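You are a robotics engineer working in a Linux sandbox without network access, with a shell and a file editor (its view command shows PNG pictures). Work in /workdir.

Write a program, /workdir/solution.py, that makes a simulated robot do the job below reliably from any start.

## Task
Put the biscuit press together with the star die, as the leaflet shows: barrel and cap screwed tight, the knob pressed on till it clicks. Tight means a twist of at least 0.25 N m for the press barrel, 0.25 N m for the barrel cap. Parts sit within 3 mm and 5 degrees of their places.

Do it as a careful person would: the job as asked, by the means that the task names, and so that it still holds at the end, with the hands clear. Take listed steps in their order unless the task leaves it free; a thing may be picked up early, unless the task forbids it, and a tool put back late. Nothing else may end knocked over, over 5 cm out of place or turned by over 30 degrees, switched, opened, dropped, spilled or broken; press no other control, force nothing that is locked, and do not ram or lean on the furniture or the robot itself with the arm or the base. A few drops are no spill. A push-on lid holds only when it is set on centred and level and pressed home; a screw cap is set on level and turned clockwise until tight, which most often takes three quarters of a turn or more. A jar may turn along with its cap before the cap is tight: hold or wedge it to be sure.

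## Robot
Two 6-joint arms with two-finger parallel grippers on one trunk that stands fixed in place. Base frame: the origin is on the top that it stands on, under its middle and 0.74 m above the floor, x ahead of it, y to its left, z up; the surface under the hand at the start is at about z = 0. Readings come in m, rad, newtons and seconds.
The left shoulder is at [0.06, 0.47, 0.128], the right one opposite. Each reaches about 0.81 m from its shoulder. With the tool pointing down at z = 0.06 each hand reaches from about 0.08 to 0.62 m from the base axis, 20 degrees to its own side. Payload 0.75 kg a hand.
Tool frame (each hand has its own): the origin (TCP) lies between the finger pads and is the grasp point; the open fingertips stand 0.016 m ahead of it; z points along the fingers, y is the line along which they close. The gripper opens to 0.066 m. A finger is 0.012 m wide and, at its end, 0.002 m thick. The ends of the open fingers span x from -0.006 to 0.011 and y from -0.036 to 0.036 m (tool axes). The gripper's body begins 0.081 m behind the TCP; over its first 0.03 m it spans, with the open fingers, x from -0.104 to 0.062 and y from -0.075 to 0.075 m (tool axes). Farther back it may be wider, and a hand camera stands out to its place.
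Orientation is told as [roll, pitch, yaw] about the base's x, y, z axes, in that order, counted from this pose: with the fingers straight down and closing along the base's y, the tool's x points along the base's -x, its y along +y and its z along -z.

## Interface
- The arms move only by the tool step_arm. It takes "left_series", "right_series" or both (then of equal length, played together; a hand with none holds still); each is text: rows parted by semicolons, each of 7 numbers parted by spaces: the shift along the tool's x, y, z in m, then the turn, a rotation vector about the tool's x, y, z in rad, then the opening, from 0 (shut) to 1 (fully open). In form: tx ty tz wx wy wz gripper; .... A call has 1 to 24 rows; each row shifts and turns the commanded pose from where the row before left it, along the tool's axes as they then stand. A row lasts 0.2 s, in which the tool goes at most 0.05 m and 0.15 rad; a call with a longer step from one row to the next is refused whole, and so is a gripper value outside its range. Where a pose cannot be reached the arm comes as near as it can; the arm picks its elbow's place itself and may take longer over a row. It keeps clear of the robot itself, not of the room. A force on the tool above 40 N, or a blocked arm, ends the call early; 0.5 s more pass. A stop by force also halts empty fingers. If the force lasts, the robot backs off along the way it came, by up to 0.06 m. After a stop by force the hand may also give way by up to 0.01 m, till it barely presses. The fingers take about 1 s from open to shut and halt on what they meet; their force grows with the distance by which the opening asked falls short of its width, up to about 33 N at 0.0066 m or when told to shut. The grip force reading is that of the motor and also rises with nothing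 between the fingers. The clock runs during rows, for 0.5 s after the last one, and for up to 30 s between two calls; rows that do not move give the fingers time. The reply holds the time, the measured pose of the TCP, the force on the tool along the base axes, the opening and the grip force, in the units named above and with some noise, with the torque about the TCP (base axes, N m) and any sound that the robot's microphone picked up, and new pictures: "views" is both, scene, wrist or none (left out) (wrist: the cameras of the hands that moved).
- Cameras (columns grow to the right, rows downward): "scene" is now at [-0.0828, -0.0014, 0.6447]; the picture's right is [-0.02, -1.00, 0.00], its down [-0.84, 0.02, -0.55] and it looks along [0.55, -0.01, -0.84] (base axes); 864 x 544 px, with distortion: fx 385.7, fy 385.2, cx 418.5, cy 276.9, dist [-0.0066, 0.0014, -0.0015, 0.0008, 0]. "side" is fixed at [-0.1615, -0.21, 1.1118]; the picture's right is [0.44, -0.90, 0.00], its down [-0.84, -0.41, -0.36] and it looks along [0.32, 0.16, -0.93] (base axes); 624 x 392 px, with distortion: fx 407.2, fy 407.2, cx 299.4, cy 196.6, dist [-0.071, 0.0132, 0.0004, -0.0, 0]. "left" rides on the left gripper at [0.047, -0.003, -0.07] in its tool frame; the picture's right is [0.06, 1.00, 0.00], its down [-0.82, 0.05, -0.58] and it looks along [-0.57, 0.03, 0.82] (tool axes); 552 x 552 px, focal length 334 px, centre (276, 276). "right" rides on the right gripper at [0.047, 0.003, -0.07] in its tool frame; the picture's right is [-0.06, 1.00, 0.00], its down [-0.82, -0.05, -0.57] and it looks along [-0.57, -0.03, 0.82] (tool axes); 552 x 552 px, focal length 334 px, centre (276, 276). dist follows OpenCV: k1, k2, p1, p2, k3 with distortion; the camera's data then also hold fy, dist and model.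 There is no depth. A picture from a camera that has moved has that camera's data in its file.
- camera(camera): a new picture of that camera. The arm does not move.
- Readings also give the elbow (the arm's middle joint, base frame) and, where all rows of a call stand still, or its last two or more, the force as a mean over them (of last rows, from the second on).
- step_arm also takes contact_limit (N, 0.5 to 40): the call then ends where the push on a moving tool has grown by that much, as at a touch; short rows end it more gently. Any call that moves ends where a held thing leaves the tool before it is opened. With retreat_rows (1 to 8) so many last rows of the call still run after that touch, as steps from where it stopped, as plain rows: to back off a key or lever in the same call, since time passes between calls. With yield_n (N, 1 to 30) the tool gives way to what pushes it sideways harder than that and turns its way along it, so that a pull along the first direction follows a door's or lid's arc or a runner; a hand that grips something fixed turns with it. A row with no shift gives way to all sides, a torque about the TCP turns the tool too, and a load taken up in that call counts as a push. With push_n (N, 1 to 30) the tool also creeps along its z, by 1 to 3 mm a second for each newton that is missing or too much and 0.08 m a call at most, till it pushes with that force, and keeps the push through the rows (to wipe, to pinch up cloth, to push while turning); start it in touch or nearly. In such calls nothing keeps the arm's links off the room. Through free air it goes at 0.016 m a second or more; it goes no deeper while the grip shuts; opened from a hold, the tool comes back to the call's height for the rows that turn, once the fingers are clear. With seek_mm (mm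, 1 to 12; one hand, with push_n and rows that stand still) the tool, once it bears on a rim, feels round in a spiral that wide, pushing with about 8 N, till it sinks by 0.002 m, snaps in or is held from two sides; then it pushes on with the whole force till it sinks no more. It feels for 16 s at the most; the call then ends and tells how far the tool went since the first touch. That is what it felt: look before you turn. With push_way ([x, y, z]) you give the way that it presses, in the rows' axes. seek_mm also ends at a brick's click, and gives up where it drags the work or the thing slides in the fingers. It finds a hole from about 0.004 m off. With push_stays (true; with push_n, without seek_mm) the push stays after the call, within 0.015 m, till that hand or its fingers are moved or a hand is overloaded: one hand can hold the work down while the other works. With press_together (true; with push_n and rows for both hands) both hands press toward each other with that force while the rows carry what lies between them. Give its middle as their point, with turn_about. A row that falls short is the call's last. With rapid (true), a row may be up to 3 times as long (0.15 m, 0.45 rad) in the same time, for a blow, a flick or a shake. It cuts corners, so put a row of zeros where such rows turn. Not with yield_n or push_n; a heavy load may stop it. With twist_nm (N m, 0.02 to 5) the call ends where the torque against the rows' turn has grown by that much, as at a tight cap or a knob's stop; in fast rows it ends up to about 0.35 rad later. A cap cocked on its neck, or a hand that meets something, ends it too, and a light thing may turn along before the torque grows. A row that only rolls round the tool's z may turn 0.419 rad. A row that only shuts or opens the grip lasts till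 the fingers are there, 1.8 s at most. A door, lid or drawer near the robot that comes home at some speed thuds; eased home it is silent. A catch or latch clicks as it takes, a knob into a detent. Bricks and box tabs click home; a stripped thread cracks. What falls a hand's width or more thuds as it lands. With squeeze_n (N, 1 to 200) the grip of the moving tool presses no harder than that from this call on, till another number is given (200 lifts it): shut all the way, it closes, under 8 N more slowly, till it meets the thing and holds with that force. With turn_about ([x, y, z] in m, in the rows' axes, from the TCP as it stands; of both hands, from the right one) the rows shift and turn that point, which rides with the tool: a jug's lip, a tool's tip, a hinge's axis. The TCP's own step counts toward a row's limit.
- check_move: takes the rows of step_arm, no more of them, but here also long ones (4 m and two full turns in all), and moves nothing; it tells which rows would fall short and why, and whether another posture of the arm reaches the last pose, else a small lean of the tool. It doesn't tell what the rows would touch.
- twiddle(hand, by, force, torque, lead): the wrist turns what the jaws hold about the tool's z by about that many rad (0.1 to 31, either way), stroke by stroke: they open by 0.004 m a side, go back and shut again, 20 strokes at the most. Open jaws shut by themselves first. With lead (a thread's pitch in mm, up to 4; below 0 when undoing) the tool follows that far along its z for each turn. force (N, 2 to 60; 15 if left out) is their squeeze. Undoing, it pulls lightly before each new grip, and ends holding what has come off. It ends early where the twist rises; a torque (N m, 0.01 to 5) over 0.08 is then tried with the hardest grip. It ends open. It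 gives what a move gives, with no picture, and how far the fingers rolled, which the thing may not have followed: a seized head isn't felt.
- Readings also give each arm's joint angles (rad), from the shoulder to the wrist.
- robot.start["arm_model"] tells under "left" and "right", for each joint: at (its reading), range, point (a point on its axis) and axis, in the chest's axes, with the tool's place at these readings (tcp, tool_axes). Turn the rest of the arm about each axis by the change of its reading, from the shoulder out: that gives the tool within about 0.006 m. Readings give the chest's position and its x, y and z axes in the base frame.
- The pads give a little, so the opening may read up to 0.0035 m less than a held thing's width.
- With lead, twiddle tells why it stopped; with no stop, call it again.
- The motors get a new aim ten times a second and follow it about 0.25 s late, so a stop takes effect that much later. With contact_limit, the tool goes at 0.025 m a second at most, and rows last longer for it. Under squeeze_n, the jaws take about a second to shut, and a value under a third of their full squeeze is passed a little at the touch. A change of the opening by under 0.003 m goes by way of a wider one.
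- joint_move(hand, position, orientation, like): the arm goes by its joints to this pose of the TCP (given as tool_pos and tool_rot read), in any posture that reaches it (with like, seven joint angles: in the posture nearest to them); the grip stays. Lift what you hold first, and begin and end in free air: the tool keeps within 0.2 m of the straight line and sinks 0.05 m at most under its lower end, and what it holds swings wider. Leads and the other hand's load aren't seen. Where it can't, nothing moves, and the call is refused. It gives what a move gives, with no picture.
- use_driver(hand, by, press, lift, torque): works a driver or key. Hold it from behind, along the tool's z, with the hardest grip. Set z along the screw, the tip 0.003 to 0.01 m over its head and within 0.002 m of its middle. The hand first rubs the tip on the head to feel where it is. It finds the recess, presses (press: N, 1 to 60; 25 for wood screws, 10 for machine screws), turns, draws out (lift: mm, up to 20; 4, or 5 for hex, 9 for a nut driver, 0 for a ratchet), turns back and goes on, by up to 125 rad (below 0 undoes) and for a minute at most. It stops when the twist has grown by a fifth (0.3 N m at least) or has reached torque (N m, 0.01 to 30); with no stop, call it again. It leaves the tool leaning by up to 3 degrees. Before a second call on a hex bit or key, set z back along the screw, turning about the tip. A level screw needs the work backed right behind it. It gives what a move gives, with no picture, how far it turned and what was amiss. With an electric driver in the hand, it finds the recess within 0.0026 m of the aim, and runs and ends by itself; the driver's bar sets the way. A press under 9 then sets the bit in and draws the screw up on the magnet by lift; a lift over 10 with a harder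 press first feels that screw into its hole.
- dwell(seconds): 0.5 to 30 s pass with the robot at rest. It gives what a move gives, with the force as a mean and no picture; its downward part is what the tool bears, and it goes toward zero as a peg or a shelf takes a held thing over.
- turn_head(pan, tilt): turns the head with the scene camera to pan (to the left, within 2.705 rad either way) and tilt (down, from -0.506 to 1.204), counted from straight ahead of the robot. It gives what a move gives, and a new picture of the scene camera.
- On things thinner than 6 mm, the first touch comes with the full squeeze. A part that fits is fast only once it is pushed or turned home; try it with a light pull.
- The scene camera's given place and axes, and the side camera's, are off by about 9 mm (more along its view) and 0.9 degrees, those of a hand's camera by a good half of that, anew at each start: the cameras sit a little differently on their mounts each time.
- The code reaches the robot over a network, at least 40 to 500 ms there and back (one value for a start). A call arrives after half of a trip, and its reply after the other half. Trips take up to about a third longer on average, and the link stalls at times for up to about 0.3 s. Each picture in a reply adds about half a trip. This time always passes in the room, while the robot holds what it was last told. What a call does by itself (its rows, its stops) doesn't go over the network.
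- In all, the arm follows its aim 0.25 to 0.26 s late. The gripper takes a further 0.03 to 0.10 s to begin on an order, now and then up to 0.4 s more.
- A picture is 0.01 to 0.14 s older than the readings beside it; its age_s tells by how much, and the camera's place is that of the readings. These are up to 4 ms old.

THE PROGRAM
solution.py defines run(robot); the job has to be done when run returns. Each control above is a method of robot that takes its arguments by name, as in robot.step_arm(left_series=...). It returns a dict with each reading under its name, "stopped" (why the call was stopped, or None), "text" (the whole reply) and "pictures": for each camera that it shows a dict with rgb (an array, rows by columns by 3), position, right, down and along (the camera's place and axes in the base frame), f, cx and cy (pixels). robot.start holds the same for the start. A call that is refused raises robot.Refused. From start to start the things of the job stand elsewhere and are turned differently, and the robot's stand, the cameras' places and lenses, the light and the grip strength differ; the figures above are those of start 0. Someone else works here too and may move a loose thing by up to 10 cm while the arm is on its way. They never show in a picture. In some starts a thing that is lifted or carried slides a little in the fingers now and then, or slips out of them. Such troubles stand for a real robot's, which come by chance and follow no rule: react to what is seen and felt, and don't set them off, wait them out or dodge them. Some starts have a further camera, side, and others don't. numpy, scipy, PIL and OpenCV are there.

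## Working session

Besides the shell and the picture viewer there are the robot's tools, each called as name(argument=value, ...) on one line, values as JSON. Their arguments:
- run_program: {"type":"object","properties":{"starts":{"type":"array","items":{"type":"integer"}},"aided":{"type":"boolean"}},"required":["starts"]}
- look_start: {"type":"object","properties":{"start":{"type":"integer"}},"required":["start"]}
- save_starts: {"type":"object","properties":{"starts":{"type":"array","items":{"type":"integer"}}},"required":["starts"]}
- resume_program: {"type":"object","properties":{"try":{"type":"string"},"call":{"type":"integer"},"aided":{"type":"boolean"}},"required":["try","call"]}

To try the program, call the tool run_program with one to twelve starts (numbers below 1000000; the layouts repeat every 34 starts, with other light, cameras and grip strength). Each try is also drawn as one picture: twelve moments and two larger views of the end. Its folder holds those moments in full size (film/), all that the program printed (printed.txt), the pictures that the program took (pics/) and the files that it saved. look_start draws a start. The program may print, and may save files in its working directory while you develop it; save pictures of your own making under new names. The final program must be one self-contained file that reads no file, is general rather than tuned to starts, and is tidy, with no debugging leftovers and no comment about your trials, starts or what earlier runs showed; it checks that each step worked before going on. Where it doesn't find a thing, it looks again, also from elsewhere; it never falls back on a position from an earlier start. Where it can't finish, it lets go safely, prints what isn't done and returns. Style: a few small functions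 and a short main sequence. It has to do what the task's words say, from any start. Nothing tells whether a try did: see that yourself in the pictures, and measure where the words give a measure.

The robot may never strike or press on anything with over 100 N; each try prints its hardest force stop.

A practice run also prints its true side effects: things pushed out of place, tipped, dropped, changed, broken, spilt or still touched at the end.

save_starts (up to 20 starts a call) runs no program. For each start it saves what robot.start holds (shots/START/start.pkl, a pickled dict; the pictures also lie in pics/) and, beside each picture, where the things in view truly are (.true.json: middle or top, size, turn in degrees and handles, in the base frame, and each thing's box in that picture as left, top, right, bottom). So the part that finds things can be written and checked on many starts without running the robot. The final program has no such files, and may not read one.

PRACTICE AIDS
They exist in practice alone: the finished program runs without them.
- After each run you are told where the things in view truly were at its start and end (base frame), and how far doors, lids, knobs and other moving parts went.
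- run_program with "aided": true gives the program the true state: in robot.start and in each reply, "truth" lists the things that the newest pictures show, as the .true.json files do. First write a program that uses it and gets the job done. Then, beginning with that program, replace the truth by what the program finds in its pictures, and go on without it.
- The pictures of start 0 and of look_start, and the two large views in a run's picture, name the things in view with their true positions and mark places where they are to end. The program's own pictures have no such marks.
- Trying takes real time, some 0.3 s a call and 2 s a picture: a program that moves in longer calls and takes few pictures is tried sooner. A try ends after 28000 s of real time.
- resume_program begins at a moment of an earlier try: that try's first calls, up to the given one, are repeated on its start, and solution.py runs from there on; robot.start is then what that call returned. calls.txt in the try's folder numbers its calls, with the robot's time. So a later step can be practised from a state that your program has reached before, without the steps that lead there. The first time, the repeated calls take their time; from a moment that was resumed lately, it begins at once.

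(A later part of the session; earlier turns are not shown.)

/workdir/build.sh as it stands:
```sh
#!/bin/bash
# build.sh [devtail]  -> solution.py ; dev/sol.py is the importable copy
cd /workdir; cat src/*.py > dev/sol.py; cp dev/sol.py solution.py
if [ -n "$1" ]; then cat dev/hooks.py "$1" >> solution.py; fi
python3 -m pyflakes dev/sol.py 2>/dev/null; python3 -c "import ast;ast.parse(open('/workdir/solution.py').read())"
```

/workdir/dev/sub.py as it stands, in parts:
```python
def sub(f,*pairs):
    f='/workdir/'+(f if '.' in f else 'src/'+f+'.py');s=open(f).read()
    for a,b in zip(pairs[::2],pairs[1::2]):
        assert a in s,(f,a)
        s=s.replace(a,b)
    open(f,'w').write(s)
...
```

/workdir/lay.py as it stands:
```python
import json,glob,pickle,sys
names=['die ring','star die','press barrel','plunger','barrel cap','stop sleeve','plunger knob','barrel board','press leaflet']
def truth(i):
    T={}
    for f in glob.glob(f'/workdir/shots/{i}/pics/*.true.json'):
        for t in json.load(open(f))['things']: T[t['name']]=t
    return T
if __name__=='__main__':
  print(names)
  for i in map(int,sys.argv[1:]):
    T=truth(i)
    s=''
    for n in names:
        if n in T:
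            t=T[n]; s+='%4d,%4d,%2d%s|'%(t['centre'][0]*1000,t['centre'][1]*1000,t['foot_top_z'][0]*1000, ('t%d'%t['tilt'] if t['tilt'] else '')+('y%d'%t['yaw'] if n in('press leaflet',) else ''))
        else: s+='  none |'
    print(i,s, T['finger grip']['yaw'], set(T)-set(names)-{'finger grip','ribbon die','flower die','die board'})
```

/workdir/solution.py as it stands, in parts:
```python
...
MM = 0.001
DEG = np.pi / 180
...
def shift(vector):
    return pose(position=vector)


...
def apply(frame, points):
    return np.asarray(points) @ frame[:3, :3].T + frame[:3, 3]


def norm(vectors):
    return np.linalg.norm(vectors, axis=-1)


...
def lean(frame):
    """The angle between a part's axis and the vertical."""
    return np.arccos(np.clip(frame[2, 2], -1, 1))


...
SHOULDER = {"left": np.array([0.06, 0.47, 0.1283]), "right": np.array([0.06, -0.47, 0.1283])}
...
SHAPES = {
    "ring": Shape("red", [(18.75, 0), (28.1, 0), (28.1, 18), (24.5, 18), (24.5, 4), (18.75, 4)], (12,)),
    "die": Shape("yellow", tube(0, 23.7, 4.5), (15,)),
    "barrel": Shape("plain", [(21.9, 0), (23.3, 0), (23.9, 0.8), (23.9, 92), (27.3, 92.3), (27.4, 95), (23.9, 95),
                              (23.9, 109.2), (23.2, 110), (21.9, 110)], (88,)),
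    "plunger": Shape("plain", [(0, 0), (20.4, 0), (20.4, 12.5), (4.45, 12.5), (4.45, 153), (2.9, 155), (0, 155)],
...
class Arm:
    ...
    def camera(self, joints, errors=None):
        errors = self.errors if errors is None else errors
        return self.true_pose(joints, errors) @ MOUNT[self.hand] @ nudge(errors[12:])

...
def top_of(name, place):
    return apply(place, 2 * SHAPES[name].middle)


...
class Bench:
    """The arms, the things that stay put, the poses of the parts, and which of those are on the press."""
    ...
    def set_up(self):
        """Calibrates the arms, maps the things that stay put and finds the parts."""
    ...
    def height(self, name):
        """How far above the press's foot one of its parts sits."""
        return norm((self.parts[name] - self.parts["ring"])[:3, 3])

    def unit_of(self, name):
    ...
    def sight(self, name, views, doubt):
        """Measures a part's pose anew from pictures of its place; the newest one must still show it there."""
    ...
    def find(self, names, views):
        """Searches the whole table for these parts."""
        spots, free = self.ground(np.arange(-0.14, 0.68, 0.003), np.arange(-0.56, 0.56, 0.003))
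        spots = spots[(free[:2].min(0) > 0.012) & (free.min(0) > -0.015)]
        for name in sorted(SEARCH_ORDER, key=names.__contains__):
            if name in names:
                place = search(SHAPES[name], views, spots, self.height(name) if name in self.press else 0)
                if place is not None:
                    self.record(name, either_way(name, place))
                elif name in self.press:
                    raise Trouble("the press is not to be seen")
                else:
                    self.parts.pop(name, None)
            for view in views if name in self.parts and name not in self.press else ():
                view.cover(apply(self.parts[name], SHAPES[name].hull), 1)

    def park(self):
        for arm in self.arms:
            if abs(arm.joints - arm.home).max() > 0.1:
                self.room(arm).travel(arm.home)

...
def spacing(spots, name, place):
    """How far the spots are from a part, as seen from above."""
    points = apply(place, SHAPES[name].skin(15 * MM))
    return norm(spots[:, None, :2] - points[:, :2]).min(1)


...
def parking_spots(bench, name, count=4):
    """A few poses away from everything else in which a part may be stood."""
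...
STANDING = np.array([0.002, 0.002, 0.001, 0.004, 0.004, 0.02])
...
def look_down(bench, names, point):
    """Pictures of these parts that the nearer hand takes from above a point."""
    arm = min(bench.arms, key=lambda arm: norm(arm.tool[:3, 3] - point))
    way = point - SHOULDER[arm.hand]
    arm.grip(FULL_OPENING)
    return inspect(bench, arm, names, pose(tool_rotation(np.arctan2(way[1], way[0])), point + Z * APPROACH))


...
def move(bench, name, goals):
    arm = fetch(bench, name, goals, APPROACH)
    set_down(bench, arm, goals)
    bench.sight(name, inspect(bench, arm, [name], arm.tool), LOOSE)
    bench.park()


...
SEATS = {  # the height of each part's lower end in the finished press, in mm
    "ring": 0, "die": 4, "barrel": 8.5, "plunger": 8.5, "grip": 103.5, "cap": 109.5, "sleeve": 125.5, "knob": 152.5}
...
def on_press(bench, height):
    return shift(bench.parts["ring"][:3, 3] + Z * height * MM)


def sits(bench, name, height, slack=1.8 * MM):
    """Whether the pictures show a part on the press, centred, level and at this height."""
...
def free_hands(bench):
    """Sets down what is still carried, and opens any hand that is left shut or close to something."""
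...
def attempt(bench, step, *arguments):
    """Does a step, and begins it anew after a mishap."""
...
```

```bash
cd /workdir && sed -n 1400,1772p solution.py
```

```text
def lower(arm, goal, height):
    """Lowers the load along the goal's axis to this height; returns how far it stays above."""
    goal = shift(Z * (height - goal[2, 3])) @ goal
    return arm.creep(goal @ inverse(arm.held), arm.held[:3, 3])


def clear_flange(arm, place, held):
    """Centres the open fingers on the barrel, whose flange they would catch if it stood against one of them."""
    place, share = sweep(SHAPES["barrel"], [arm.look()], place, RELEASED, arm.tool @ shift(Z * 8 * MM))
    aside = apply(inverse(arm.tool) @ place @ inverse(held), Z * 8 * MM)[1]
    if share > FOUND and abs(aside) > 2.5 * MM:
        arm.line(shift(Z * 3 * MM) @ arm.tool @ shift(Y * aside))


def let_go(bench, arm, rise=APPROACH):
    arm.ease()
    bench.parts.update(arm.carried(arm.tool))
    load, arm.load = arm.load, {}
    arm.grip(arm.reading("width") + PLAY)
    if "barrel" in load:
        clear_flange(arm, bench.parts["barrel"], load["barrel"])
    arm.line(shift(-way_in(arm.tool) * rise) @ arm.tool)


def set_down(bench, arm, goals):
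    goal = plan_put(bench, arm, goals, APPROACH)
    poise(bench, arm, shift(Z * 0.025) @ goal)
    if lower(arm, goal, goal[2, 3] - 1.5 * MM) > 6 * MM:
        raise Trouble(f"the {arm.gripped} met something on its way down")
    let_go(bench, arm)


def move(bench, name, goals):
    arm = fetch(bench, name, goals, APPROACH)
    set_down(bench, arm, goals)
    bench.sight(name, inspect(bench, arm, [name], arm.tool), LOOSE)
    bench.park()


def stand_up(bench, name):
    """Stands a lying part up in the open; one that lies too cramped for that is first laid down there."""
    spots = parking_spots(bench, name)
    if not can_move(bench, name, bench.parts[name], spots):
        spots = parking_spots(bench, name, 8)
        places = [lying_on(spot, name) for spot in spots]
        move(bench, name, [place for place, spot in zip(places, spots) if can_move(bench, name, place, [spot])])
    move(bench, name, spots)


@contextlib.contextmanager
def beside(bench, helper, name, grasp):
    """Puts the open fingers round a part from the side, and takes them away again afterwards."""
    room, back, place = bench.room(helper), grasp @ shift(-Z * BACK), bench.everything()[name]
    helper.grip(FULL_OPENING)
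    room.travel(room.posture(shift(place[:3, 3] + Z * 0.035) @ back))
    helper.line(shift(place[:3, 3] + Z * 0.008) @ back, 0.3)
    view = helper.look()
    view.screens = screens(bench.everything())
    place = bench.everything()[name]
    place, share = locate(SHAPES[name], [view], place, STANDING * [1, 1, 2, 2, 2, 1], shift(place[:3, 3]))
    if share < FOUND:
        raise Trouble(f"the {name} is not where the other hand should hold it")
    tool = shift(place[:3, 3]) @ grasp
    try:
        if helper.creep(tool, Z * 0.005, tool[:3, 2], 3 * MM) > 5 * MM:
            raise Trouble(f"the fingers met something on their way to the {name}")
        yield
    finally:
        helper.grip(FULL_OPENING)
        helper.line(shift(Z * 0.005) @ helper.tool @ shift(-Z * BACK))


def roll(arm, step, end, **options):
    return arm.play([[0, 0, step * 0.4 * MM * (step > 0), 0, 0, step]] * round((end - arm.joints[5]) / step), **options)


def check_straight(arm):
    """Makes sure that the load still has its axis along the one about which the wrist turns."""
    measure_load(arm, arm.look())
    if lean(arm.held @ pose(DOWN)) > 3.5 * DEG or norm(arm.held[:2, 3]) > 8 * MM:
        raise Trouble(f"the {arm.gripped} has slid in the fingers")


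def twist(arm):
    return arm.reading("wrist_torque")[2]


def wring(arm, friction):
    """Turns on in small steps till the twist is well over what is asked; returns the most that the grip bore."""
    most = twist(arm) - friction
    for _ in range(10):
        if most < TIGHT + 0.09:
            roll(arm, 0.03, arm.joints[5] + 0.03)
            most = max(most, twist(arm) - friction)
    return most


def stroke(arm, name):
    """Turns the part in the hand clockwise till the wrist ends or the twist rises; returns whether it is tight."""
    free = []
    while arm.joints[5] < STROKE[1] - 0.1:
        stopped = roll(arm, 0.06, min(arm.joints[5] + (1.4 if free else 0.3), STROKE[1]), twist_nm=0.2, may_stop=True)
        if arm.reading("width") < 3 * MM:
            raise Trouble("the fingers slid off")
        friction = np.clip(np.median(free or [0.08]), 0.06, 0.18)
        if stopped or twist(arm) > friction + 0.15:
            most = wring(arm, friction)
            if most > 0.17:
                print(f"The {name} is turned to a twist of {most:.2f} N m.")
                return most > TIGHT + 0.03
        free.append(twist(arm))
    return False


# ---------------------------------------------------------------- the leaflet's steps

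SEATS = {  # the height of each part's lower end in the finished press, in mm
    "ring": 0, "die": 4, "barrel": 8.5, "plunger": 8.5, "grip": 103.5, "cap": 109.5, "sleeve": 125.5, "knob": 152.5}
FITTING = {  # the parts that it is aimed at and checked against, and its heights once entered and when let go
    "die": ("ring", "ring", 21, 21), "barrel": ("ring", "ring", 15, 15), "plunger": ("barrel", "barrel", 110, 8.5),
    "grip": ("barrel", "barrel", 113, 103.5), "cap": ("plunger", None, 145, 115.5),
    "sleeve": ("plunger", "cap", 156, 125.5), "knob": ("plunger", "cap", 158, 152.5)}
ROD = np.array([0.002, 0.002, 0.0005, 0.012, 0.012, 0.02])
SEATED = np.array([0.0007, 0.0007, 0.002, 0.02, 0.02, 0.05])
LEANS = {"die": 9, "sleeve": 12, "knob": 12}  # in degrees, for the parts whose lean the pictures show only roughly
MOVABLE = ["ring", "barrel", "plunger", "cap", "sleeve", "knob"]


def on_press(bench, height):
    return shift(bench.parts["ring"][:3, 3] + Z * height * MM)


def sits(bench, name, height, slack=1.8 * MM):
    """Whether the pictures show a part on the press, centred, level and at this height."""
    base = FITTING[name][1]
    views = look_down(bench, [name, base or name], top_of(name, on_press(bench, height)))
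    expected = shift(bench.sight(base or name, views, STANDING)[:3, 3])
    expected[2, 3] = expected[2, 3] + (height - SEATS[base]) * MM if base else on_press(bench, height)[2, 3]
    bench.parts[name] = pose(bench.parts[name][:3, :3], expected[:3, 3])
    place = bench.sight(name, views, SEATED)
    miss = top_of(name, place) - top_of(name, expected)
    centred = norm(miss[:2]) < (5 if name == "plunger" else 3) * MM
    return centred and lean(place) < LEANS.get(name, 4) * DEG and -5 * MM < miss[2] < slack


def confirm(bench, name, *where):
    if not sits(bench, name, *where):
        raise Trouble(f"the {name} does not sit where it should")


def enter(bench, arm, name, rise, offset):
    """Aims the load at the press and lowers it till it has entered; returns its goal there, or None."""
    target, _, entered, last = FITTING[name]
    goal = plan_put(bench, arm, [on_press(bench, last)], rise + 0.02)
    views = inspect(bench, arm, [target] + ["barrel"] * (name == "cap"), shift(Z * rise) @ goal @ inverse(arm.held))
    if name == "cap":
        bench.sight("barrel", views, STANDING)
    goal[:2, 3] = (top_of(target, bench.sight(target, views, ROD if target == "plunger" else STANDING)) + offset)[:2]
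    poise(bench, arm, shift(Z * rise) @ goal)
    height = on_press(bench, entered)[2, 3]
    if lower(arm, goal, height - MM) > 2.5 * MM and target != "plunger" and name != "die":
        arm.seek()
        measure_load(arm, arm.look())
    place = arm.tool @ arm.held
    if place[2, 3] < height + (4 if name == "die" else 1.5) * MM and lean(place) < 5 * DEG:
        return goal
    withdraw(bench, arm)
    return None


def click_on(arm):
    """Presses the knob down ever harder till it is heard to snap on."""
    for force in (8, 16, 24):
        if "snap" not in arm.heard:
            arm.play([np.zeros(6)] * 10, push_n=force, push_way=(-arm.tool[2, :3]).tolist())
    print("The knob clicked." if "snap" in arm.heard else "The knob was not heard to click.")


def push_home(bench, arm, name, goal):
    """Takes a part that has entered down to where it is let go."""
    goal[:2, 3], arm.heard = (bench.parts["barrel"] if name == "cap" else arm.tool @ arm.held)[:2, 3], ""
    if lower(arm, goal, goal[2, 3] - MM) > 2.5 * MM and name == "cap":
        arm.seek()
    if name == "knob":
        click_on(arm)


def put_on(bench, name, resting):
    """Fetches a part and leaves it on the press, where it is to rest at this height."""
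    _, _, entered, last = FITTING[name]
    seat = on_press(bench, last)
    rise = max(bench.press_top() - seat[2, 3], 0) + 0.018
    if name in ("sleeve", "knob") and lean(bench.parts.get(name, seat)) > 3 * FALLEN:
        stand_up(bench, name)
    arm = fetch(bench, name, [seat], rise + 0.03)
    for offset in (0 * Z, 0 * Z, *heading(np.radians([0, 120, 240])) * 1.5 * MM):
        goal = enter(bench, arm, name, rise, offset)
        if goal is not None:
            break
    else:
        raise Trouble(f"the {name} does not go onto the press")
    if entered > last:
        push_home(bench, arm, name, goal)
    if name in CONCENTRIC:
        bench.record("ring", shift([*(arm.tool @ arm.held)[:2, 3], bench.parts["ring"][2, 3]]))
    let_go(bench, arm)
    bench.parts[name] = pose(goal[:3, :3], on_press(bench, resting)[:3, 3])


def mount(bench, name):
    """Puts a part on the press, unless it is seen to be there already, and checks how it sits."""
    resting = SEATS[name] if name == "die" else FITTING[name][3]
    bench.press = [other for other in bench.press if other != name]
    if not (bench.lodged(name) and sits(bench, name, resting)):
        put_on(bench, name, resting)
        confirm(bench, name, resting)
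    bench.press.append(name)
    bench.record(name, bench.parts[name])


def place_ring(bench):
    """Stands the ring where both hands can work on it, after making room there."""
    site = choose_site(bench)
    for name in MOVABLE[1:]:
        if name in bench.parts and spacing(site[None], name, bench.parts[name])[0] < 0.065:
            move(bench, name, parking_spots(bench, name))
    if "ring" not in bench.parts or norm(bench.parts["ring"][:3, 3] - site) > 0.01:
        move(bench, "ring", [shift(site)])
    if lean(bench.parts["ring"]) > 3 * DEG:
        raise Trouble("the ring does not stand level")
    bench.parts["ring"], bench.press = shift([*bench.parts["ring"][:2, 3], site[2]]), ["ring"]


def tighten_barrel(bench):
    """One hand lifts the press and turns the barrel; the other holds the ring during each stroke."""
    moves = [shift(offset) for offset in corners((-0.03, 0, 0.04), (-0.04, 0, 0.04), [0.08])]
    worker, helper, aloft, side = plan_turning(bench, "barrel", moves, (11, 8, 80))
    take_hold(bench, worker, "barrel", turning_hold(worker, "barrel", bench.parts["barrel"]), 54 * MM)
    roll(worker, 0.12, STROKE[1], push_n=5, twist_nm=0.2, may_stop=True)
    worker.ease()
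    goal = aloft @ bench.parts["barrel"]
    lift(bench, worker, "barrel")
    come_over(bench, worker, goal @ inverse(worker.held))
    roll(worker, -0.2, STROKE[0])
    check_straight(worker)
    with beside(bench, helper, "ring", side):
        goal = worker.tool
        for _ in range(8):
            clasp(helper, "ring", 56 * MM)
            if stroke(worker, "barrel"):
                break
            helper.grip(FULL_OPENING)
            roll(worker, -0.2, STROKE[0])
            goal = shift(-Z * MM) @ goal
            worker.creep(pose(worker.tool[:3, :3], goal[:3, 3]))
        else:
            raise Trouble("the barrel does not come tight")
    bench.room(helper).travel(helper.home)
    check_straight(worker)
    for name in ("ring", "die"):
        worker.load[name] = worker.held @ shift(Z * (SEATS[name] - SEATS["barrel"]) * MM)
    set_down(bench, worker, [shift(choose_site(bench) + Z * SEATS["barrel"] * MM)])
    confirm(bench, "barrel", SEATS["barrel"])


def tighten_cap(bench):
    """One hand holds the barrel; the other turns the cap and takes a new hold for each stroke."""
    worker, helper, _, side = plan_turning(bench, "cap", [np.eye(4)], (71.5, 4, 82))
    with beside(bench, helper, "barrel", shift(-Z * SEATS["barrel"] * MM) @ side):
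        clasp(helper, "barrel", 47 * MM)
        for _ in range(8):
            take_hold(bench, worker, "cap", turning_hold(worker, "cap", bench.parts["cap"]), 55 * MM)
            worker.ease()
            tight = stroke(worker, "cap")
            let_go(bench, worker)
            if tight:
                break
        else:
            raise Trouble("the cap does not come tight")
    for arm in (worker, helper):
        bench.room(arm).travel(arm.home)
    confirm(bench, "cap", SEATS["cap"], 3 * MM)


def put_aside(bench, arm):
    """Sets the load down in the open, or else where it was taken from."""
    name = arm.gripped
    withdraw(bench, arm)
    if name in bench.press:
        return set_down(bench, arm, [shift(choose_site(bench) + Z * norm((arm.held - arm.load["ring"])[:3, 3]))])
    if name in MOVABLE or name not in bench.origins:
        with contextlib.suppress(NoRoom):
            return set_down(bench, arm, parking_spots(bench, name))
    return set_down(bench, arm, [bench.origins[name]])


def free_hands(bench):
    """Sets down what is still carried, and opens any hand that is left shut or close to something."""
    for arm in bench.arms:
        if arm.load and arm.reading("width") > 3 * MM:
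            put_aside(bench, arm)
        elif arm.opening == 0 or bench.room(arm).gaps(arm.joints).min() < 0.01:
            let_go(bench, arm)


def right_press(bench):
    """Stands the press up again if it has fallen over with nothing loose on it."""
    if bench.press and lean(bench.parts["ring"]) > FALLEN:
        if bench.press[-1] != "barrel":
            raise Trouble("the press has fallen over")
        move(bench, "barrel", [shift(choose_site(bench) + Z * bench.height("barrel"))])


def make_room(bench, name):
    """Looks closely at a part that could not be handled, and if it lies as was thought, moves its neighbour away."""
    middle = apply(bench.parts[name], SHAPES[name].middle)
    place = bench.sight(name, look_down(bench, [name], middle * [1, 1, 2]), LOOSE)
    loose = [other for other in MOVABLE if other in bench.parts and other not in bench.press + [name]]
    if loose and norm(apply(place, SHAPES[name].middle) - middle) < 2.5 * MM:
        other = min(loose, key=lambda other: spacing(middle[None], other, bench.parts[other])[0])
        move(bench, other, parking_spots(bench, other))
    bench.park()


def get_ready(bench, mishap):
    """Frees the hands, looks round, and puts right what a mishap has left."""
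    free_hands(bench)
    part, cramped = mishap and mishap.part, isinstance(mishap, NoRoom)
    if part == "ring" and bench.press[-1:] == ["die"] and bench.lodged("barrel"):
        bench.press.append("barrel")  # its thread has caught, so the ring is wherever the barrel is
    bench.survey(None if cramped else part)
    if cramped and part in bench.parts:
        make_room(bench, part)
    right_press(bench)


def attempt(bench, step, *arguments):
    """Does a step, and begins it anew after a mishap."""
    mishap = None
    for _ in range(8):
        try:
            if bench.fixtures:
                get_ready(bench, mishap)
            return step(bench, *arguments)
        except Trouble as trouble:
            print(f"Mishap: {trouble}.")
            mishap = trouble
    raise mishap


STEPS = [("find the things", Bench.set_up), ("stand the ring", place_ring), ("lay the star die in", mount, "die"),
         ("set the barrel in", mount, "barrel"), ("screw the barrel tight", tighten_barrel),
         ("put the plunger in", mount, "plunger"), ("put the finger grip on", mount, "grip"),
         ("set the cap on", mount, "cap"), ("screw the cap tight", tighten_cap),
         ("put the sleeve on", mount, "sleeve"), ("press the knob on", mount, "knob")]


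def run(robot):
    """Does the steps in their order, tells what is left undone, and parks the empty hands."""
    bench, left = Bench(robot), list(STEPS)
    try:
        while left:
            attempt(bench, *left[0][1:])
            del left[0]
        print("The press is put together.")
    except Trouble as trouble:
        print(f"Stopped: {trouble}. Not done: {', '.join(step[0] for step in left)}.")
    with contextlib.suppress(Trouble):
        if bench.fixtures:
            free_hands(bench)
            bench.park()
```

```bash
cd /workdir; ls -t dev | head -60; cat dev/peek.py; grep -n "check_move" runs/068_start251/calls.txt | tail -5; grep -c . runs/068_start251/calls.txt; sed -n '1040,1100p' runs/068_start251/calls.txt | cut -c1-100
```

```text
final_066.py
sol.py
peek.py
src_052
__pycache__
final_058.py
mock.py
cal4.py
cal3.py
cal2.py
sol_052.py
expo.py
cal.py
final_051.py
t21.py
drop.py
hooks.py
t20.py
sum.sh
m2.txt
m1.txt
t13.py
sub.py
e16.py
t12.py
t11.py
t7.py
ref.py
zoom.py
t10.py
p9.py
t9.py
t8.py
rp.py
off.py
t5.py
stats.py
t6.py
ck.py
resume.txt
trv.pkl
mock.txt
none.py
o1
o2
t4.py
t3.py
t2.py
t1.py
d1.py
hooks_old.py
e15.py
e14.py
e13.py
Hcap.pkl
e12.py
e11.py
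e10.py
H.pkl
e9.py


_whole = run
def run(robot):
    if robot.start["t"] == 0:
        return _whole(robot)
    b = Bench(robot); arm = b.arms[1]; arm.opening = 0
    arm.load = {"barrel": inverse(hold(93.5, 3))}
    v = arm.look()
    place, share = locate(SHAPES["barrel"], [v], arm.tool @ arm.held, np.array([.003] * 3 + [.02] * 3), arm.tool)
    arm.load = {"barrel": inverse(arm.tool) @ place}; print(share, arm.held[:3, 3].round(4))
    old = sweep
    def loud(*a):
        r = old(*a); print("sweep", r[1], (r[0] - a[2])[:3, 3].round(4)); return r
    globals()["sweep"] = loud
    let_go(b, arm)
    r = robot.camera(camera="scene")
    print(arm.reading("tool_pos"))
1165:1165 1411.9 s check_move
1166:1166 1413.0 s check_move
1167:1167 1413.9 s check_move
1168:1168 1414.8 s check_move
1169:1169 1416.4 s check_move
1169
1040 1274.5 s joint_move
1041 1275.7 s joint_move
1042 1276.8 s dwell
1043 1276.9 s camera
1044 1278.5 s joint_move
1045 1279.9 s joint_move
1046 1281.2 s joint_move
1047 1282.6 s joint_move
1048 1284.2 s check_move
1049 1285.3 s check_move
1050 1286.7 s check_move
1051 1287.7 s check_move
1052 1288.7 s check_move
1053 1289.5 s check_move
1054 1290.9 s check_move
1055 1291.4 s camera
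1056 1292.4 s step_arm
1057 1294.7 s joint_move
1058 1296.0 s joint_move
1059 1297.3 s joint_move
1060 1298.3 s joint_move
1061 1299.4 s dwell
1062 1299.5 s camera
1063 1300.8 s joint_move
1064 1301.7 s joint_move
1065 1302.8 s dwell
1066 1302.9 s camera
1067 1304.4 s joint_move
1068 1305.8 s joint_move
1069 1307.2 s joint_move
1070 1308.6 s joint_move
1071 1311.0 s check_move
1072 1312.3 s check_move
1073 1314.1 s check_move
1074 1315.5 s check_move
1075 1316.7 s check_move
1076 1317.5 s check_move
1077 1319.2 s check_move
1078 1319.8 s camera
1079 1320.8 s step_arm
1080 1323.0 s joint_move
1081 1324.3 s joint_move
1082 1325.6 s joint_move
1083 1326.6 s joint_move
1084 1327.7 s dwell
1085 1327.8 s camera
1086 1329.1 s joint_move
1087 1330.0 s joint_move
1088 1331.1 s dwell
1089 1331.2 s camera
1090 1332.7 s joint_move
1091 1334.1 s joint_move
1092 1335.5 s joint_move
1093 1336.8 s joint_move
1094 1338.1 s check_move
1095 1339.0 s check_move
1096 1340.0 s check_move
1097 1340.8 s check_move
1098 1341.5 s check_move
1099 1342.2 s check_move
1100 1343.4 s check_move
```

```bash
cd /workdir && cat dev/mock.py; cat dev/sub.py; sed -n '960,1030p' runs/068_start251/calls.txt | awk '{printf "%s:%s ", $1, $4}'; echo; cat dev/hooks.py | head -120
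```

```text
import sys,time,pickle;sys.path[:0]=['/workdir/dev','/workdir']
import sol;from sol import *
from lay import truth
from off import NAMES
np.set_printoptions(precision=2,suppress=True,linewidth=200)
START=pickle.load(open('/workdir/shots/0/start.pkl','rb'))
class R:
    class Refused(Exception):pass
    def __init__(s):
        s.q={h:joints_for(h,pose(DOWN,SHOULDER[h]+[.22,0,.17])) for h in SHOULDER};s.w={h:.066 for h in SHOULDER};s.n=0;s.pics=0;s.start={**s.rep(),'pictures':START['pictures']}
    def rep(s):
        s.n+=1;d={'stopped':None,'heard':'snap'}
        for h in SHOULDER: d.update({h+'_joint angles':np.insert(s.q[h]*JOINT_SIGNS[h],2,0),h+'_tool_pos':tool_pose(h,s.q[h])[:3,3],h+'_width':s.w[h],h+'_wrist_force':[0,0,0],h+'_wrist_torque':[0,0,0]})
        return d
    def joint_move(s,hand,position,orientation,like): s.q[hand]=np.delete(like,2)*JOINT_SIGNS[hand];return s.rep()
    def dwell(s,seconds):return s.rep()
    def check_move(s,**a):return {'text':''}
    def camera(s,camera):s.pics+=1;return {'pictures':START['pictures']}
    def step_arm(s,**a):
        for h in SHOULDER:
            for r in a[h+'_series'].split(';') if h+'_series' in a else ():
                r=np.array(r.split(),float);T=tool_pose(h,s.q[h])@nudge(r[:6]);s.q[h]=joints_for(h,T,s.q[h])
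                if not usable(s.q[h]) and not getattr(s,'warned',0): print('   OUT OF RANGE',s.q[h]);s.warned=1
                if r[6]>0:s.w[h]=r[6]*.066
        return s.rep()
sol.fit=lambda shape,views,guess,*a,**k:(guess,.9)
sol.locate=lambda shape,views,guess,doubt,pivot=None:(guess,.9)
def clasp(arm,name,width): arm.robot.w[arm.hand]=width-.002;arm.grip(0)
sol.clasp=clasp
def stroke(arm, name):
    sol.roll(arm,.06,1.0)
    if not arm.load: B.parts['cap']=on_press(B,109.5)
    return True
sol.stroke=stroke
Bench.survey=lambda b,s=None:b.park()
Bench.find=lambda *a:None
_pg=sol.plan_grasp
def pg(b,name,at,goals,rise):
    arm,g,w=_pg(b,name,at,goals,rise);T=at@g;q=arm.solve(T)
    if sys._getframe(1).f_code.co_name!='fetch': return arm,g,w
    LOG.append('%s:%s t%d c%.0f'%(name,arm.hand[0],round(np.arcsin(-g[2,0])/DEG),1e3*np.sort(b.room(arm,[name],min(.066,w+PLAY)).gaps(q))[1]));return arm,g,w
sol.plan_grasp=pg
_pt=sol.plan_turning
def pt(*a):
    r=_pt(*a);LOG.append('TURN '+r[0].hand[0]);return r
sol.plan_turning=pt
_tr=Room.travel
def tr(room,goal):
    try: _tr(room,goal)
    except Trouble:
        if goal is not None: print('\n  start',room.arm.joints,room.gaps(room.arm.joints).min(),'goal',goal,room.gaps(goal).min(),room.gaps(goal).argmin(),len(B.fixtures));pickle.dump((room.planes,room.firsts,room.points,room.needs,room.arm.hand,room.arm.joints,goal),open('/workdir/dev/trv.pkl','wb'))
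        raise
Room.travel=tr
_rt=Room.route
def rt(room,a,b,m):
    p=_rt(room,a,b,m)
    if p and (m<.01 or len(p)>3 or min(room.clearance(a),room.clearance(b))<0): LOG.append('[m%d n%d %.0f %.0f %s]'%(m*1e3,len(p),room.clearance(a)*1e3,room.clearance(b)*1e3,sys._getframe(3).f_code.co_name))
    return p
Room.route=rt
for k in sys.argv[1:]:
    sign=-1 if k[0]=='-' else 1;T=truth(abs(int(k)));r=R();B=Bench(r);LOG=[];t0=time.time()
    if 'barrel board' not in T: T['barrel board']={'centre':np.array(T['die board']['centre'])+[0,.405,0],'yaw':T['die board']['yaw']}
    if 'die board' not in T: T['die board']={'centre':np.array(T['barrel board']['centre'])-[0,.405,0],'yaw':T['barrel board']['yaw']}
    boards=np.array([[*T[n]['centre'][:2],(T[n]['yaw']+90)*DEG] for n in('die board','barrel board')])
    t=T.get('press leaflet',{'centre':[boards[0,0]+.24,boards[:,1].mean()+.02],'yaw':-90});L=level(*t['centre'][:2],(t['yaw']+90)*DEG)@shift([-.0965,0,0])
    sol.calibrate=lambda *a:(boards,[View(START['pictures']['scene'])]);sol.find_leaflet=lambda *a:(L,1)
    B.set_up()
    for n,m in NAMES.items():
        if n in T:
            t=T[n];Q=turn(Z*(t['yaw']+sign*90)*DEG)@turn(Y*t['tilt']*DEG);B.parts[m]=either_way(m,pose(Q,t['centre']-Q@SHAPES[m].middle))
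        else: print(k,'no truth',n)
    print(k,'site',choose_site(B)*1e3,end=' ')
    try:
        for s in STEPS[1:]: attempt(B,*s[1:])
    except Trouble as e: print('FAILED',s[0],e)
    print(' | '.join(LOG),'calls',r.n,'pics',r.pics,'cpu %.0f'%(time.time()-t0),flush=True)
def sub(f,*pairs):
    f='/workdir/'+(f if '.' in f else 'src/'+f+'.py');s=open(f).read()
    for a,b in zip(pairs[::2],pairs[1::2]):
        assert a in s,(f,a)
        s=s.replace(a,b)
    open(f,'w').write(s)
def cut(f,a,b,new):
    f='/workdir/'+(f if '.' in f else 'src/'+f+'.py');s=open(f).read();i=s.index(a);j=s.index(b,i) if b else len(s)
    open(f,'w').write(s[:i]+new+s[j:])
960:camera 961:joint_move 962:dwell 963:camera 964:joint_move 965:step_arm 966:step_arm 967:step_arm 968:dwell 969:camera 970:step_arm 971:step_arm 972:step_arm 973:step_arm 974:step_arm 975:step_arm 976:step_arm 977:step_arm 978:step_arm 979:step_arm 980:step_arm 981:step_arm 982:step_arm 983:step_arm 984:step_arm 985:step_arm 986:step_arm 987:step_arm 988:step_arm 989:step_arm 990:step_arm 991:step_arm 992:joint_move 993:dwell 994:camera 995:joint_move 996:joint_move 997:dwell 998:camera 999:joint_move 1000:joint_move 1001:joint_move 1002:joint_move 1003:camera 1004:check_move 1005:check_move 1006:check_move 1007:check_move 1008:check_move 1009:check_move 1010:check_move 1011:camera 1012:step_arm 1013:joint_move 1014:joint_move 1015:joint_move 1016:dwell 1017:camera 1018:joint_move 1019:joint_move 1020:dwell 1021:camera 1022:joint_move 1023:joint_move 1024:joint_move 1025:joint_move 1026:check_move 1027:check_move 1028:check_move 1029:check_move 1030:check_move 


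# ======== development hooks
import pickle, os, sys, time, glob, traceback
np.set_printoptions(precision=1, suppress=True, linewidth=200)
S = dict(n=0, t=0, pic=0, truth={})
def log(*a):
    with open('log.txt', 'a') as f: print('%4d %4.0f' % (S['n'], S['t']), *a, file=f)
def show(T): return '%s tilt %s' % (T[:3, 3] * 1e3, T[:2, 2] / DEG)
class Proxy:
    def __init__(s, robot): s.r = robot; s.start = dict(robot.start); S['truth'].update({t['name']: t for t in s.start.get('truth', [])}); s.Refused = robot.Refused
    def __getattr__(s, name):
        def f(**a):
            S['n'] += 1
            try: r = getattr(s.r, name)(**a)
            except s.r.Refused as e: log('  ** REFUSED', name, e, a, [x.joints.round(2).tolist() for x in S['bench'].arms]); raise
            if name == 'joint_move' and abs(np.array(r[a['hand'] + '_joint angles']) - a['like']).max() > .15: log('  ** OTHER POSTURE', r[a['hand'] + '_joint angles'], np.round(a['like'], 2).tolist())
            S['t'] = r.get('t', S['t'])
            S['pic'] += len(r.get('pictures', {}))
            for t in r.get('truth', []): S['truth'][t['name']] = t
            odd = [l for l in r['text'].split('\n') if l and not l.startswith(('left_', 'right_', 'chest', 'head', 't:', 'stops so far')) and 'allow a turn' not in l]
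            if odd and name not in ('camera', 'turn_head', 'check_move'): log('  **', name, str(odd)[:330])
            return r
        return f
def overlay(views, shape, T, tag):
    ims = []
    for v in views[-3:]:
        im = np.ascontiguousarray(np.clip(v.rgb, 0, 255).astype(np.uint8)[..., ::-1])
        for u in v.outline(shape, T, 6)[1]: cv2.circle(im, tuple(np.round(np.clip(u, -999, 1999) * 16).astype(int)), 14, (255, 255, 0), -1, cv2.LINE_AA, 4)
        ims.append(cv2.copyMakeBorder(im, 0, 552 - len(im), 0, 0, 0))
    cv2.imwrite('o%04d_%s.jpg' % (S['n'], tag), np.hstack(ims))
def named(shape): return next((n for n, s in SHAPES.items() if s is shape), 'leaflet')
def wrap(owner, name):
    def deco(f):
        old = owner[name] if isinstance(owner, dict) else getattr(owner, name)
        new = lambda *a, **k: f(old, *a, **k)
        owner.__setitem__(name, new) if isinstance(owner, dict) else setattr(owner, name, new)
    return deco
G = globals()
@wrap(G, 'locate')
def _(old, shape, views, guess, doubt, pivot=None):
    S['sweeps'] = []; T, s = old(shape, views, guess, doubt, pivot); who = sys._getframe(2).f_code.co_name
    log('   ', who[:7], named(shape), show(T), 'moved', (apply(T, shape.middle) - apply(guess, shape.middle)) * 1e3, 'share %.2f' % s, ' '.join(S['sweeps']) if len(S['sweeps']) > 1 else ''); overlay(views, shape, T, named(shape)[:6] + '_' + who[:4])
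    rec(kind='locate', who=who, name=named(shape), place=T, guess=guess, doubt=doubt, pivot=pivot, share=s, cameras=[v.camera for v in views], pics=[getattr(v, 'n', 0) for v in views], screens=[[(named(a), p) for a, p in v.screens] for v in views], covered=[np.packbits(v.covered) for v in views]); return T, s
TRUE = {'ring': 'die ring', 'die': 'star die', 'barrel': 'press barrel', 'plunger': 'plunger', 'grip': 'finger grip', 'cap': 'barrel cap', 'sleeve': 'stop sleeve', 'knob': 'plunger knob'}
def rec(**k):
    with open('rec.pkl', 'ab') as f: pickle.dump(dict(n=S['n'], truth=dict(S['truth']), **k), f)
@wrap(G, 'lower')
def _(old, arm, goal, height):
    b = S['bench']; k = dict(kind='lower', name=arm.gripped, hand=arm.hand, tool=arm.tool, held=arm.held, camera=arm.camera(arm.joints), goal=goal.copy(), parts=dict(b.parts), who=sys._getframe(2).f_code.co_name, q=arm.joints)
    t = dict(S['truth']); r = old(arm, goal, height); rec(left=r, before=t, after=arm.tool, **k)
    if k['who'] == 'enter' and TRUE[k['name']] in t:
        n, g = k['name'], FITTING[k['name']][0]
        e = apply(k['tool'] @ k['held'], SHAPES[n].middle) - t[TRUE[n]]['centre'], apply(b.parts[g], SHAPES[g].middle) - t[TRUE[g]]['centre']
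        log('    ERR', n, (e[0] - e[1]) * 1e3, 'tool', k['tool'][:3, :3].T @ (e[0] - e[1]) * 1e3, 'abs', e[0] * 1e3, e[1] * 1e3)
    return r
@wrap(View, '__init__')
def _(old, v, p):
    old(v, p); v.n = S['pic']
@wrap(Bench, 'find')
def _(old, b, names, views):
    rec(kind='find', names=list(names), pics=[v.n for v in views], cameras=[v.camera for v in views], covered=[np.packbits(v.covered) for v in views], state={n: v for n, v in vars(b).items() if n not in ('robot', 'arms')})
    old(b, names, views)
    for n in names:
        t = S['truth'].get(TRUE.get(n))
        if t and n in b.parts and norm(apply(b.parts[n], SHAPES[n].middle) - t['centre']) > .015: log('!!!! FALSE FIND', n, t['centre'])
@wrap(G, 'sweep')
def _(old, *a):
    r = old(*a); S['sweeps'].append('%.2f' % r[1]); return r
@wrap(G, 'search')
def _(old, shape, *a):
    T = old(shape, *a); log('   search', named(shape), None if T is None else show(T)); return T
@wrap(Bench, 'still_there')
def _(old, b, name, views, least):
    r = old(b, name, views, least)
    if not r and name in b.parts: log('   not there:', name, len(views))
    return r
@wrap(G, 'adjust')
def _(old, *a):
    r = old(*a); log('calibrated', np.array(r[1]) * 100, r[0] * 1e3); return r
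@wrap(G, 'plan_grasp')
def _(old, b, name, at, *a):
    arm, g, w = old(b, name, at, *a)
    if sys._getframe(2).f_code.co_name == 'fetch': log('  grasp', name, arm.hand, 'tilt', round(np.arcsin(-g[2, 0]) / DEG), 'roll', round(np.arcsin((at @ g)[2, 1]) / DEG), 'q', arm.solve(at @ g))
    return arm, g, w
@wrap(G, 'plan_turning')
def _(old, *a):
    r = old(*a); log('  worker', r[0].hand, r[2][:3, 3] * 1e3, r[3][:3, 2]); return r
@wrap(G, 'sits')
def _(old, b, name, *h):
    r = old(b, name, *h); log('   SITS', name, r); return r
@wrap(Room, 'route')
def _(old, r, a, b, m):
    p = old(r, a, b, m)
    if m < .01 or (p and len(p) > 3) or min(r.clearance(a), r.clearance(b)) < 0: log('    route m', m, p and len(p), 'ends %.0f %.0f' % (r.clearance(a) * 1e3, r.clearance(b) * 1e3), sys._getframe(3).f_code.co_name)
    return p
@wrap(Arm, 'creep')
def _(old, arm, target, point=np.zeros(3), *a, **k):
    n = S['n']; r = old(arm, target, point, *a, **k)
    log('    creep', arm.hand, 'left %.1f' % (r * 1e3), 'miss', (apply(target, point) - apply(arm.tool, point)) * 1e3, 'calls', S['n'] - n, 'F', arm.reading('wrist_force'), 'q', arm.joints); return r
@wrap(Arm, 'look')
def _(old, arm):
    v = old(arm); v.n = S['pic']; return v
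@wrap(Arm, 'ease')
def _(old, arm, b=3):
    f, z = arm.reading('wrist_force')[2], arm.tool[2, 3]; old(arm, b)
    if f >= b: log('    ease %.1f -> %.1f dz %.1f' % (f, arm.reading('wrist_force')[2], (arm.tool[2, 3] - z) * 1e3))
@wrap(Arm, 'grip')
def _(old, arm, w):
    T, o = arm.tool, arm.opening; old(arm, w)
    if w == 0 or o == 0: log('    grip', arm.hand, 'w %.1f' % (arm.reading('width') * 1e3), 'gf', arm.reading('gripper_force'), 'moved', (arm.tool - T)[:3, 3] * 1e3, 'F', arm.reading('wrist_force'))
@wrap(Arm, 'seek')
def _(old, arm):
    T = arm.tool; old(arm); log('    SEEK moved', (arm.tool - T)[:3, 3] * 1e3, 'F', arm.reading('wrist_force'))
@wrap(G, 'roll')
def _(old, arm, *a, **k):
    r = old(arm, *a, **k); other = 'left' if arm.hand == 'right' else 'right'
    log('     j5 %.2f Mz %.2f other %.2f' % (arm.joints[5], arm.reading('wrist_torque')[2], arm.readings[other + '_wrist_torque'][2]), 'F', arm.reading('wrist_force'), arm.tool[:3, 3] * 1e3, 'w %.1f' % (arm.reading('width') * 1e3)); return r
_init = Trouble.__init__
def _loud(self, *a):
```

```bash
cd /workdir && export OMP_NUM_THREADS=1 && python3 - <<'E'
import sys;sys.path[:0]=['/workdir/dev','/workdir']
from lay import truth
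for n,t in truth(13).items(): print(n,t['centre'],t.get('yaw'),t.get('tilt'))
E
timeout 300 python3 dev/mock.py 13 -13; cat runs/052_start217/printed.txt | head
```

```text
die ring [0.298, -0.071, 0.009] -85.0 0
star die [0.178, -0.285, 0.019] 90.0 0
plunger [0.103, -0.13, 0.078] -176.0 0
finger grip [0.288, -0.26, 0.019] -90.0 0
stop sleeve [0.224, -0.418, 0.009] 0.0 90
press barrel [0.047, 0.142, 0.055] 60.0 0
barrel cap [0.245, 0.281, 0.008] 89.0 0
plunger knob [0.13, 0.017, 0.015] 152.0 72
press leaflet [0.489, -0.076, 0.133] -81.0 0
barrel board [0.238, 0.12, 0.004] -90.0 0
die board [0.238, -0.285, 0.008] -90.0 0
ribbon die [0.178, -0.36, 0.019] 90.0 0
flower die [0.178, -0.21, 0.019] 90.0 0
13 site [230. -10.   0.] The knob clicked.
ring:r t0 c47 | die:r t0 c16 | barrel:l t0 c65 | TURN r | plunger:r t15 c109 | grip:r t0 c5 | cap:l t0 c60 | TURN l | sleeve:r t55 c7 | sleeve:r t0 c37 | knob:r t30 c3 | knob:l t15 c32 calls 776 pics 90 cpu 52
-13 site [230. -10.   0.] The knob clicked.
ring:r t0 c47 | die:r t0 c16 | barrel:l t0 c65 | TURN r | plunger:r t15 c109 | grip:r t0 c5 | cap:l t0 c60 | TURN l | sleeve:r t55 c7 | sleeve:r t0 c37 | knob:l t55 c5 | knob:l t15 c57 calls 776 pics 90 cpu 58
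The barrel is turned to a twist of 0.35 N m.
The cap is turned to a twist of 0.36 N m.
Mishap: there is no room to handle the knob.
The knob clicked.
The press is put together.
```

```bash
cd /workdir && export OMP_NUM_THREADS=1 && cp -r src dev/src_066 && ls src && python3 - <<'E'
import sys,glob;sys.path[:0]=['/workdir/dev']
from sub import sub
def where(text):
    f=[f for f in glob.glob('/workdir/src/*.py') if text in open(f).read()];assert len(f)==1,(text,f);return f[0][len('/workdir/'):]
def rep(a,b): sub(where(a),a,b)
rep('''        """How far above the press's foot one of its parts sits."""
        return norm((self.parts[name] - self.parts["ring"])[:3, 3])
''','''        """How far above the press's foot a part sits; zero for a loose one."""
        return norm((self.parts[name] - self.parts["ring"])[:3, 3]) if name in self.press else 0.0
''')
rep('self.height(name) if name in self.press else 0)','self.height(name))')
rep('''    if "barrel" in load:
''','''    if list(load)[:1] == ["barrel"]:
''')
rep('''    if loose and norm(apply(place, SHAPES[name].middle) - middle) < 2.5 * MM:
        other = min(loose, key=lambda other: spacing(middle[None], other, bench.parts[other])[0])
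        move(bench, other, parking_spots(bench, other))
    bench.park()
''','''    if "cap" in bench.press and name not in bench.press:
        loose.append("cap")  # the closed press can be carried by its cap
    bench.park()
    if loose and norm(apply(place, SHAPES[name].middle) - middle) < 2.5 * MM:
        other = min(loose, key=lambda other: spacing(middle[None], other, bench.parts[other])[0])
        move(bench, other, [shift(Z * bench.height(other)) @ spot for spot in parking_spots(bench, other)])
''')
E
./build.sh
cat > dev/tail_knob.py <<'E'


_whole = run
PRESS_AT, PRESS_UPTO = (0.222, -0.019), 7
def run(robot):
    if robot.start["t"] == 0:
        return _whole(robot)
    b = Bench(robot)
    _find = Bench.find
    Bench.find = lambda self, names, views: None
    b.set_up()
    Bench.find = _find
    b.press = list(SEATS)[:PRESS_UPTO]
    for n in b.press:
        b.parts[n] = shift([*PRESS_AT, SEATS[n] * MM])
    b.sight("cap", look_down(b, ["cap"], top_of("sleeve", on_press(b, 125))), STANDING)
    b.park()
    _move = move
    def loud(bench, name, goals):
        print("move", name, [g[:3, 3].round(3).tolist() for g in goals]); _move(bench, name, goals)
        print("  now", {n: (p[:3, 3] * 1e3).round(1).tolist() + [round(lean(p) / DEG, 1)] for n, p in bench.parts.items()})
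    globals()["move"] = loud
    for name in list(SEATS)[PRESS_UPTO:]:
        attempt(b, mount, name)
    free_hands(b); b.park()
E
cat src/*.py dev/tail_knob.py > solution.py
```

```text
a_geometry.py
b_shapes.py
c_vision.py
d_arm.py
e_room.py
f_calibrate.py
g_survey.py
h_bench.py
i_plan.py
j_moves.py
k_steps.py
```

resume_program(try="068_start251", call=1003)

```text
start 251: the program crashed; ended at 1343 s after 106 calls; force stops 0; side effects: none; picture: runs/069_start251/film.png
truly, at the start (base frame, m): die ring middle [0.299, -0.071, 0.009], turned -85.0 degrees; star die middle [0.178, -0.285, 0.019], turned 90.0 degrees; plunger middle [0.103, -0.13, 0.078], turned -176.0 degrees; finger grip middle [0.288, -0.26, 0.019], turned -90.0 degrees; stop sleeve middle [0.224, -0.418, 0.009], turned 0.0 degrees; press barrel middle [0.047, 0.142, 0.055], turned 60.0 degrees; barrel cap middle [0.245, 0.281, 0.008], turned 89.0 degrees; plunger knob middle [0.13, 0.017, 0.015], turned 152.0 degrees; press leaflet middle [0.489, -0.075, 0.133], turned -81.0 degrees; barrel board middle [0.238, 0.12, 0.004], turned -90.0 degrees; die board middle [0.238, -0.285, 0.008], turned -90.0 degrees; flower die middle [0.178, -0.21, 0.019], turned 90.0 degrees; ribbon die middle [0.178, -0.36, 0.019], turned 90.0 degrees
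truly, at the end (base frame, m): die ring middle [0.222, -0.019, 0.009], turned 53.0 degrees; star die middle [0.222, -0.02, 0.006], turned -177.0 degrees; plunger middle [0.222, -0.019, 0.086], turned 130.0 degrees; finger grip middle [0.223, -0.02, 0.107], turned -94.0 degrees; stop sleeve middle [0.221, -0.02, 0.138], turned -155.0 degrees; press barrel middle [0.222, -0.019, 0.064], turned -137.0 degrees; barrel cap middle [0.222, -0.019, 0.118], turned 115.0 degrees; plunger knob middle [0.13, 0.017, 0.015], turned 152.0 degrees; ribbon die middle [0.178, -0.36, 0.019], turned 90.0 degrees; die board middle [0.238, -0.285, 0.008], turned -90.0 degrees; flower die middle [0.178, -0.21, 0.019], turned 90.0 degrees; yellow t-shirt middle [0.2, -0.793, 0.011]
Traceback (most recent call last):
  File "solution.py", line 1790, in run
    b.sight("cap", look_down(b, ["cap"], top_of("sleeve", on_press(b, 125))), STANDING)
                   ~~~~~~~~~^^^^^^^^^^^^^^^^^^^^^^^^^^^^^^^^^^^^^^^^^^^^^^^^
  File "solution.py", line 1333, in look_down
    return inspect(bench, arm, names, pose(tool_rotation(np.arctan2(way[1], way[0])), point + Z * APPROACH))
  File "solution.py", line 1310, in inspect
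    room, view, options, views = bench.room(arm), arm.view(bench.robot.start["pictures"][arm.hand]), [], []
                                                           ~~~~~~~~~~~~~~~~~~~~~~~~~~~~~^^^^^^^^^^
KeyError: 'right'
```

```bash
cd /workdir && ./build.sh && cat src/*.py | cmp - solution.py && echo plain
```

```text
plain
```

```bash
cd /workdir && python3 - <<'E'
import sys;sys.path[:0]=['/workdir/dev']
from sub import sub
sub('dev/tail_knob.py','    b = Bench(robot)\n','''    for hand in SHOULDER:
        robot.start["pictures"][hand] = robot.camera(camera=hand)["pictures"][hand]
    assert "left" in robot.start["pictures"]
    b = Bench(robot)
''')
E
cat src/*.py dev/tail_knob.py > solution.py
```

```text
(no output)
```

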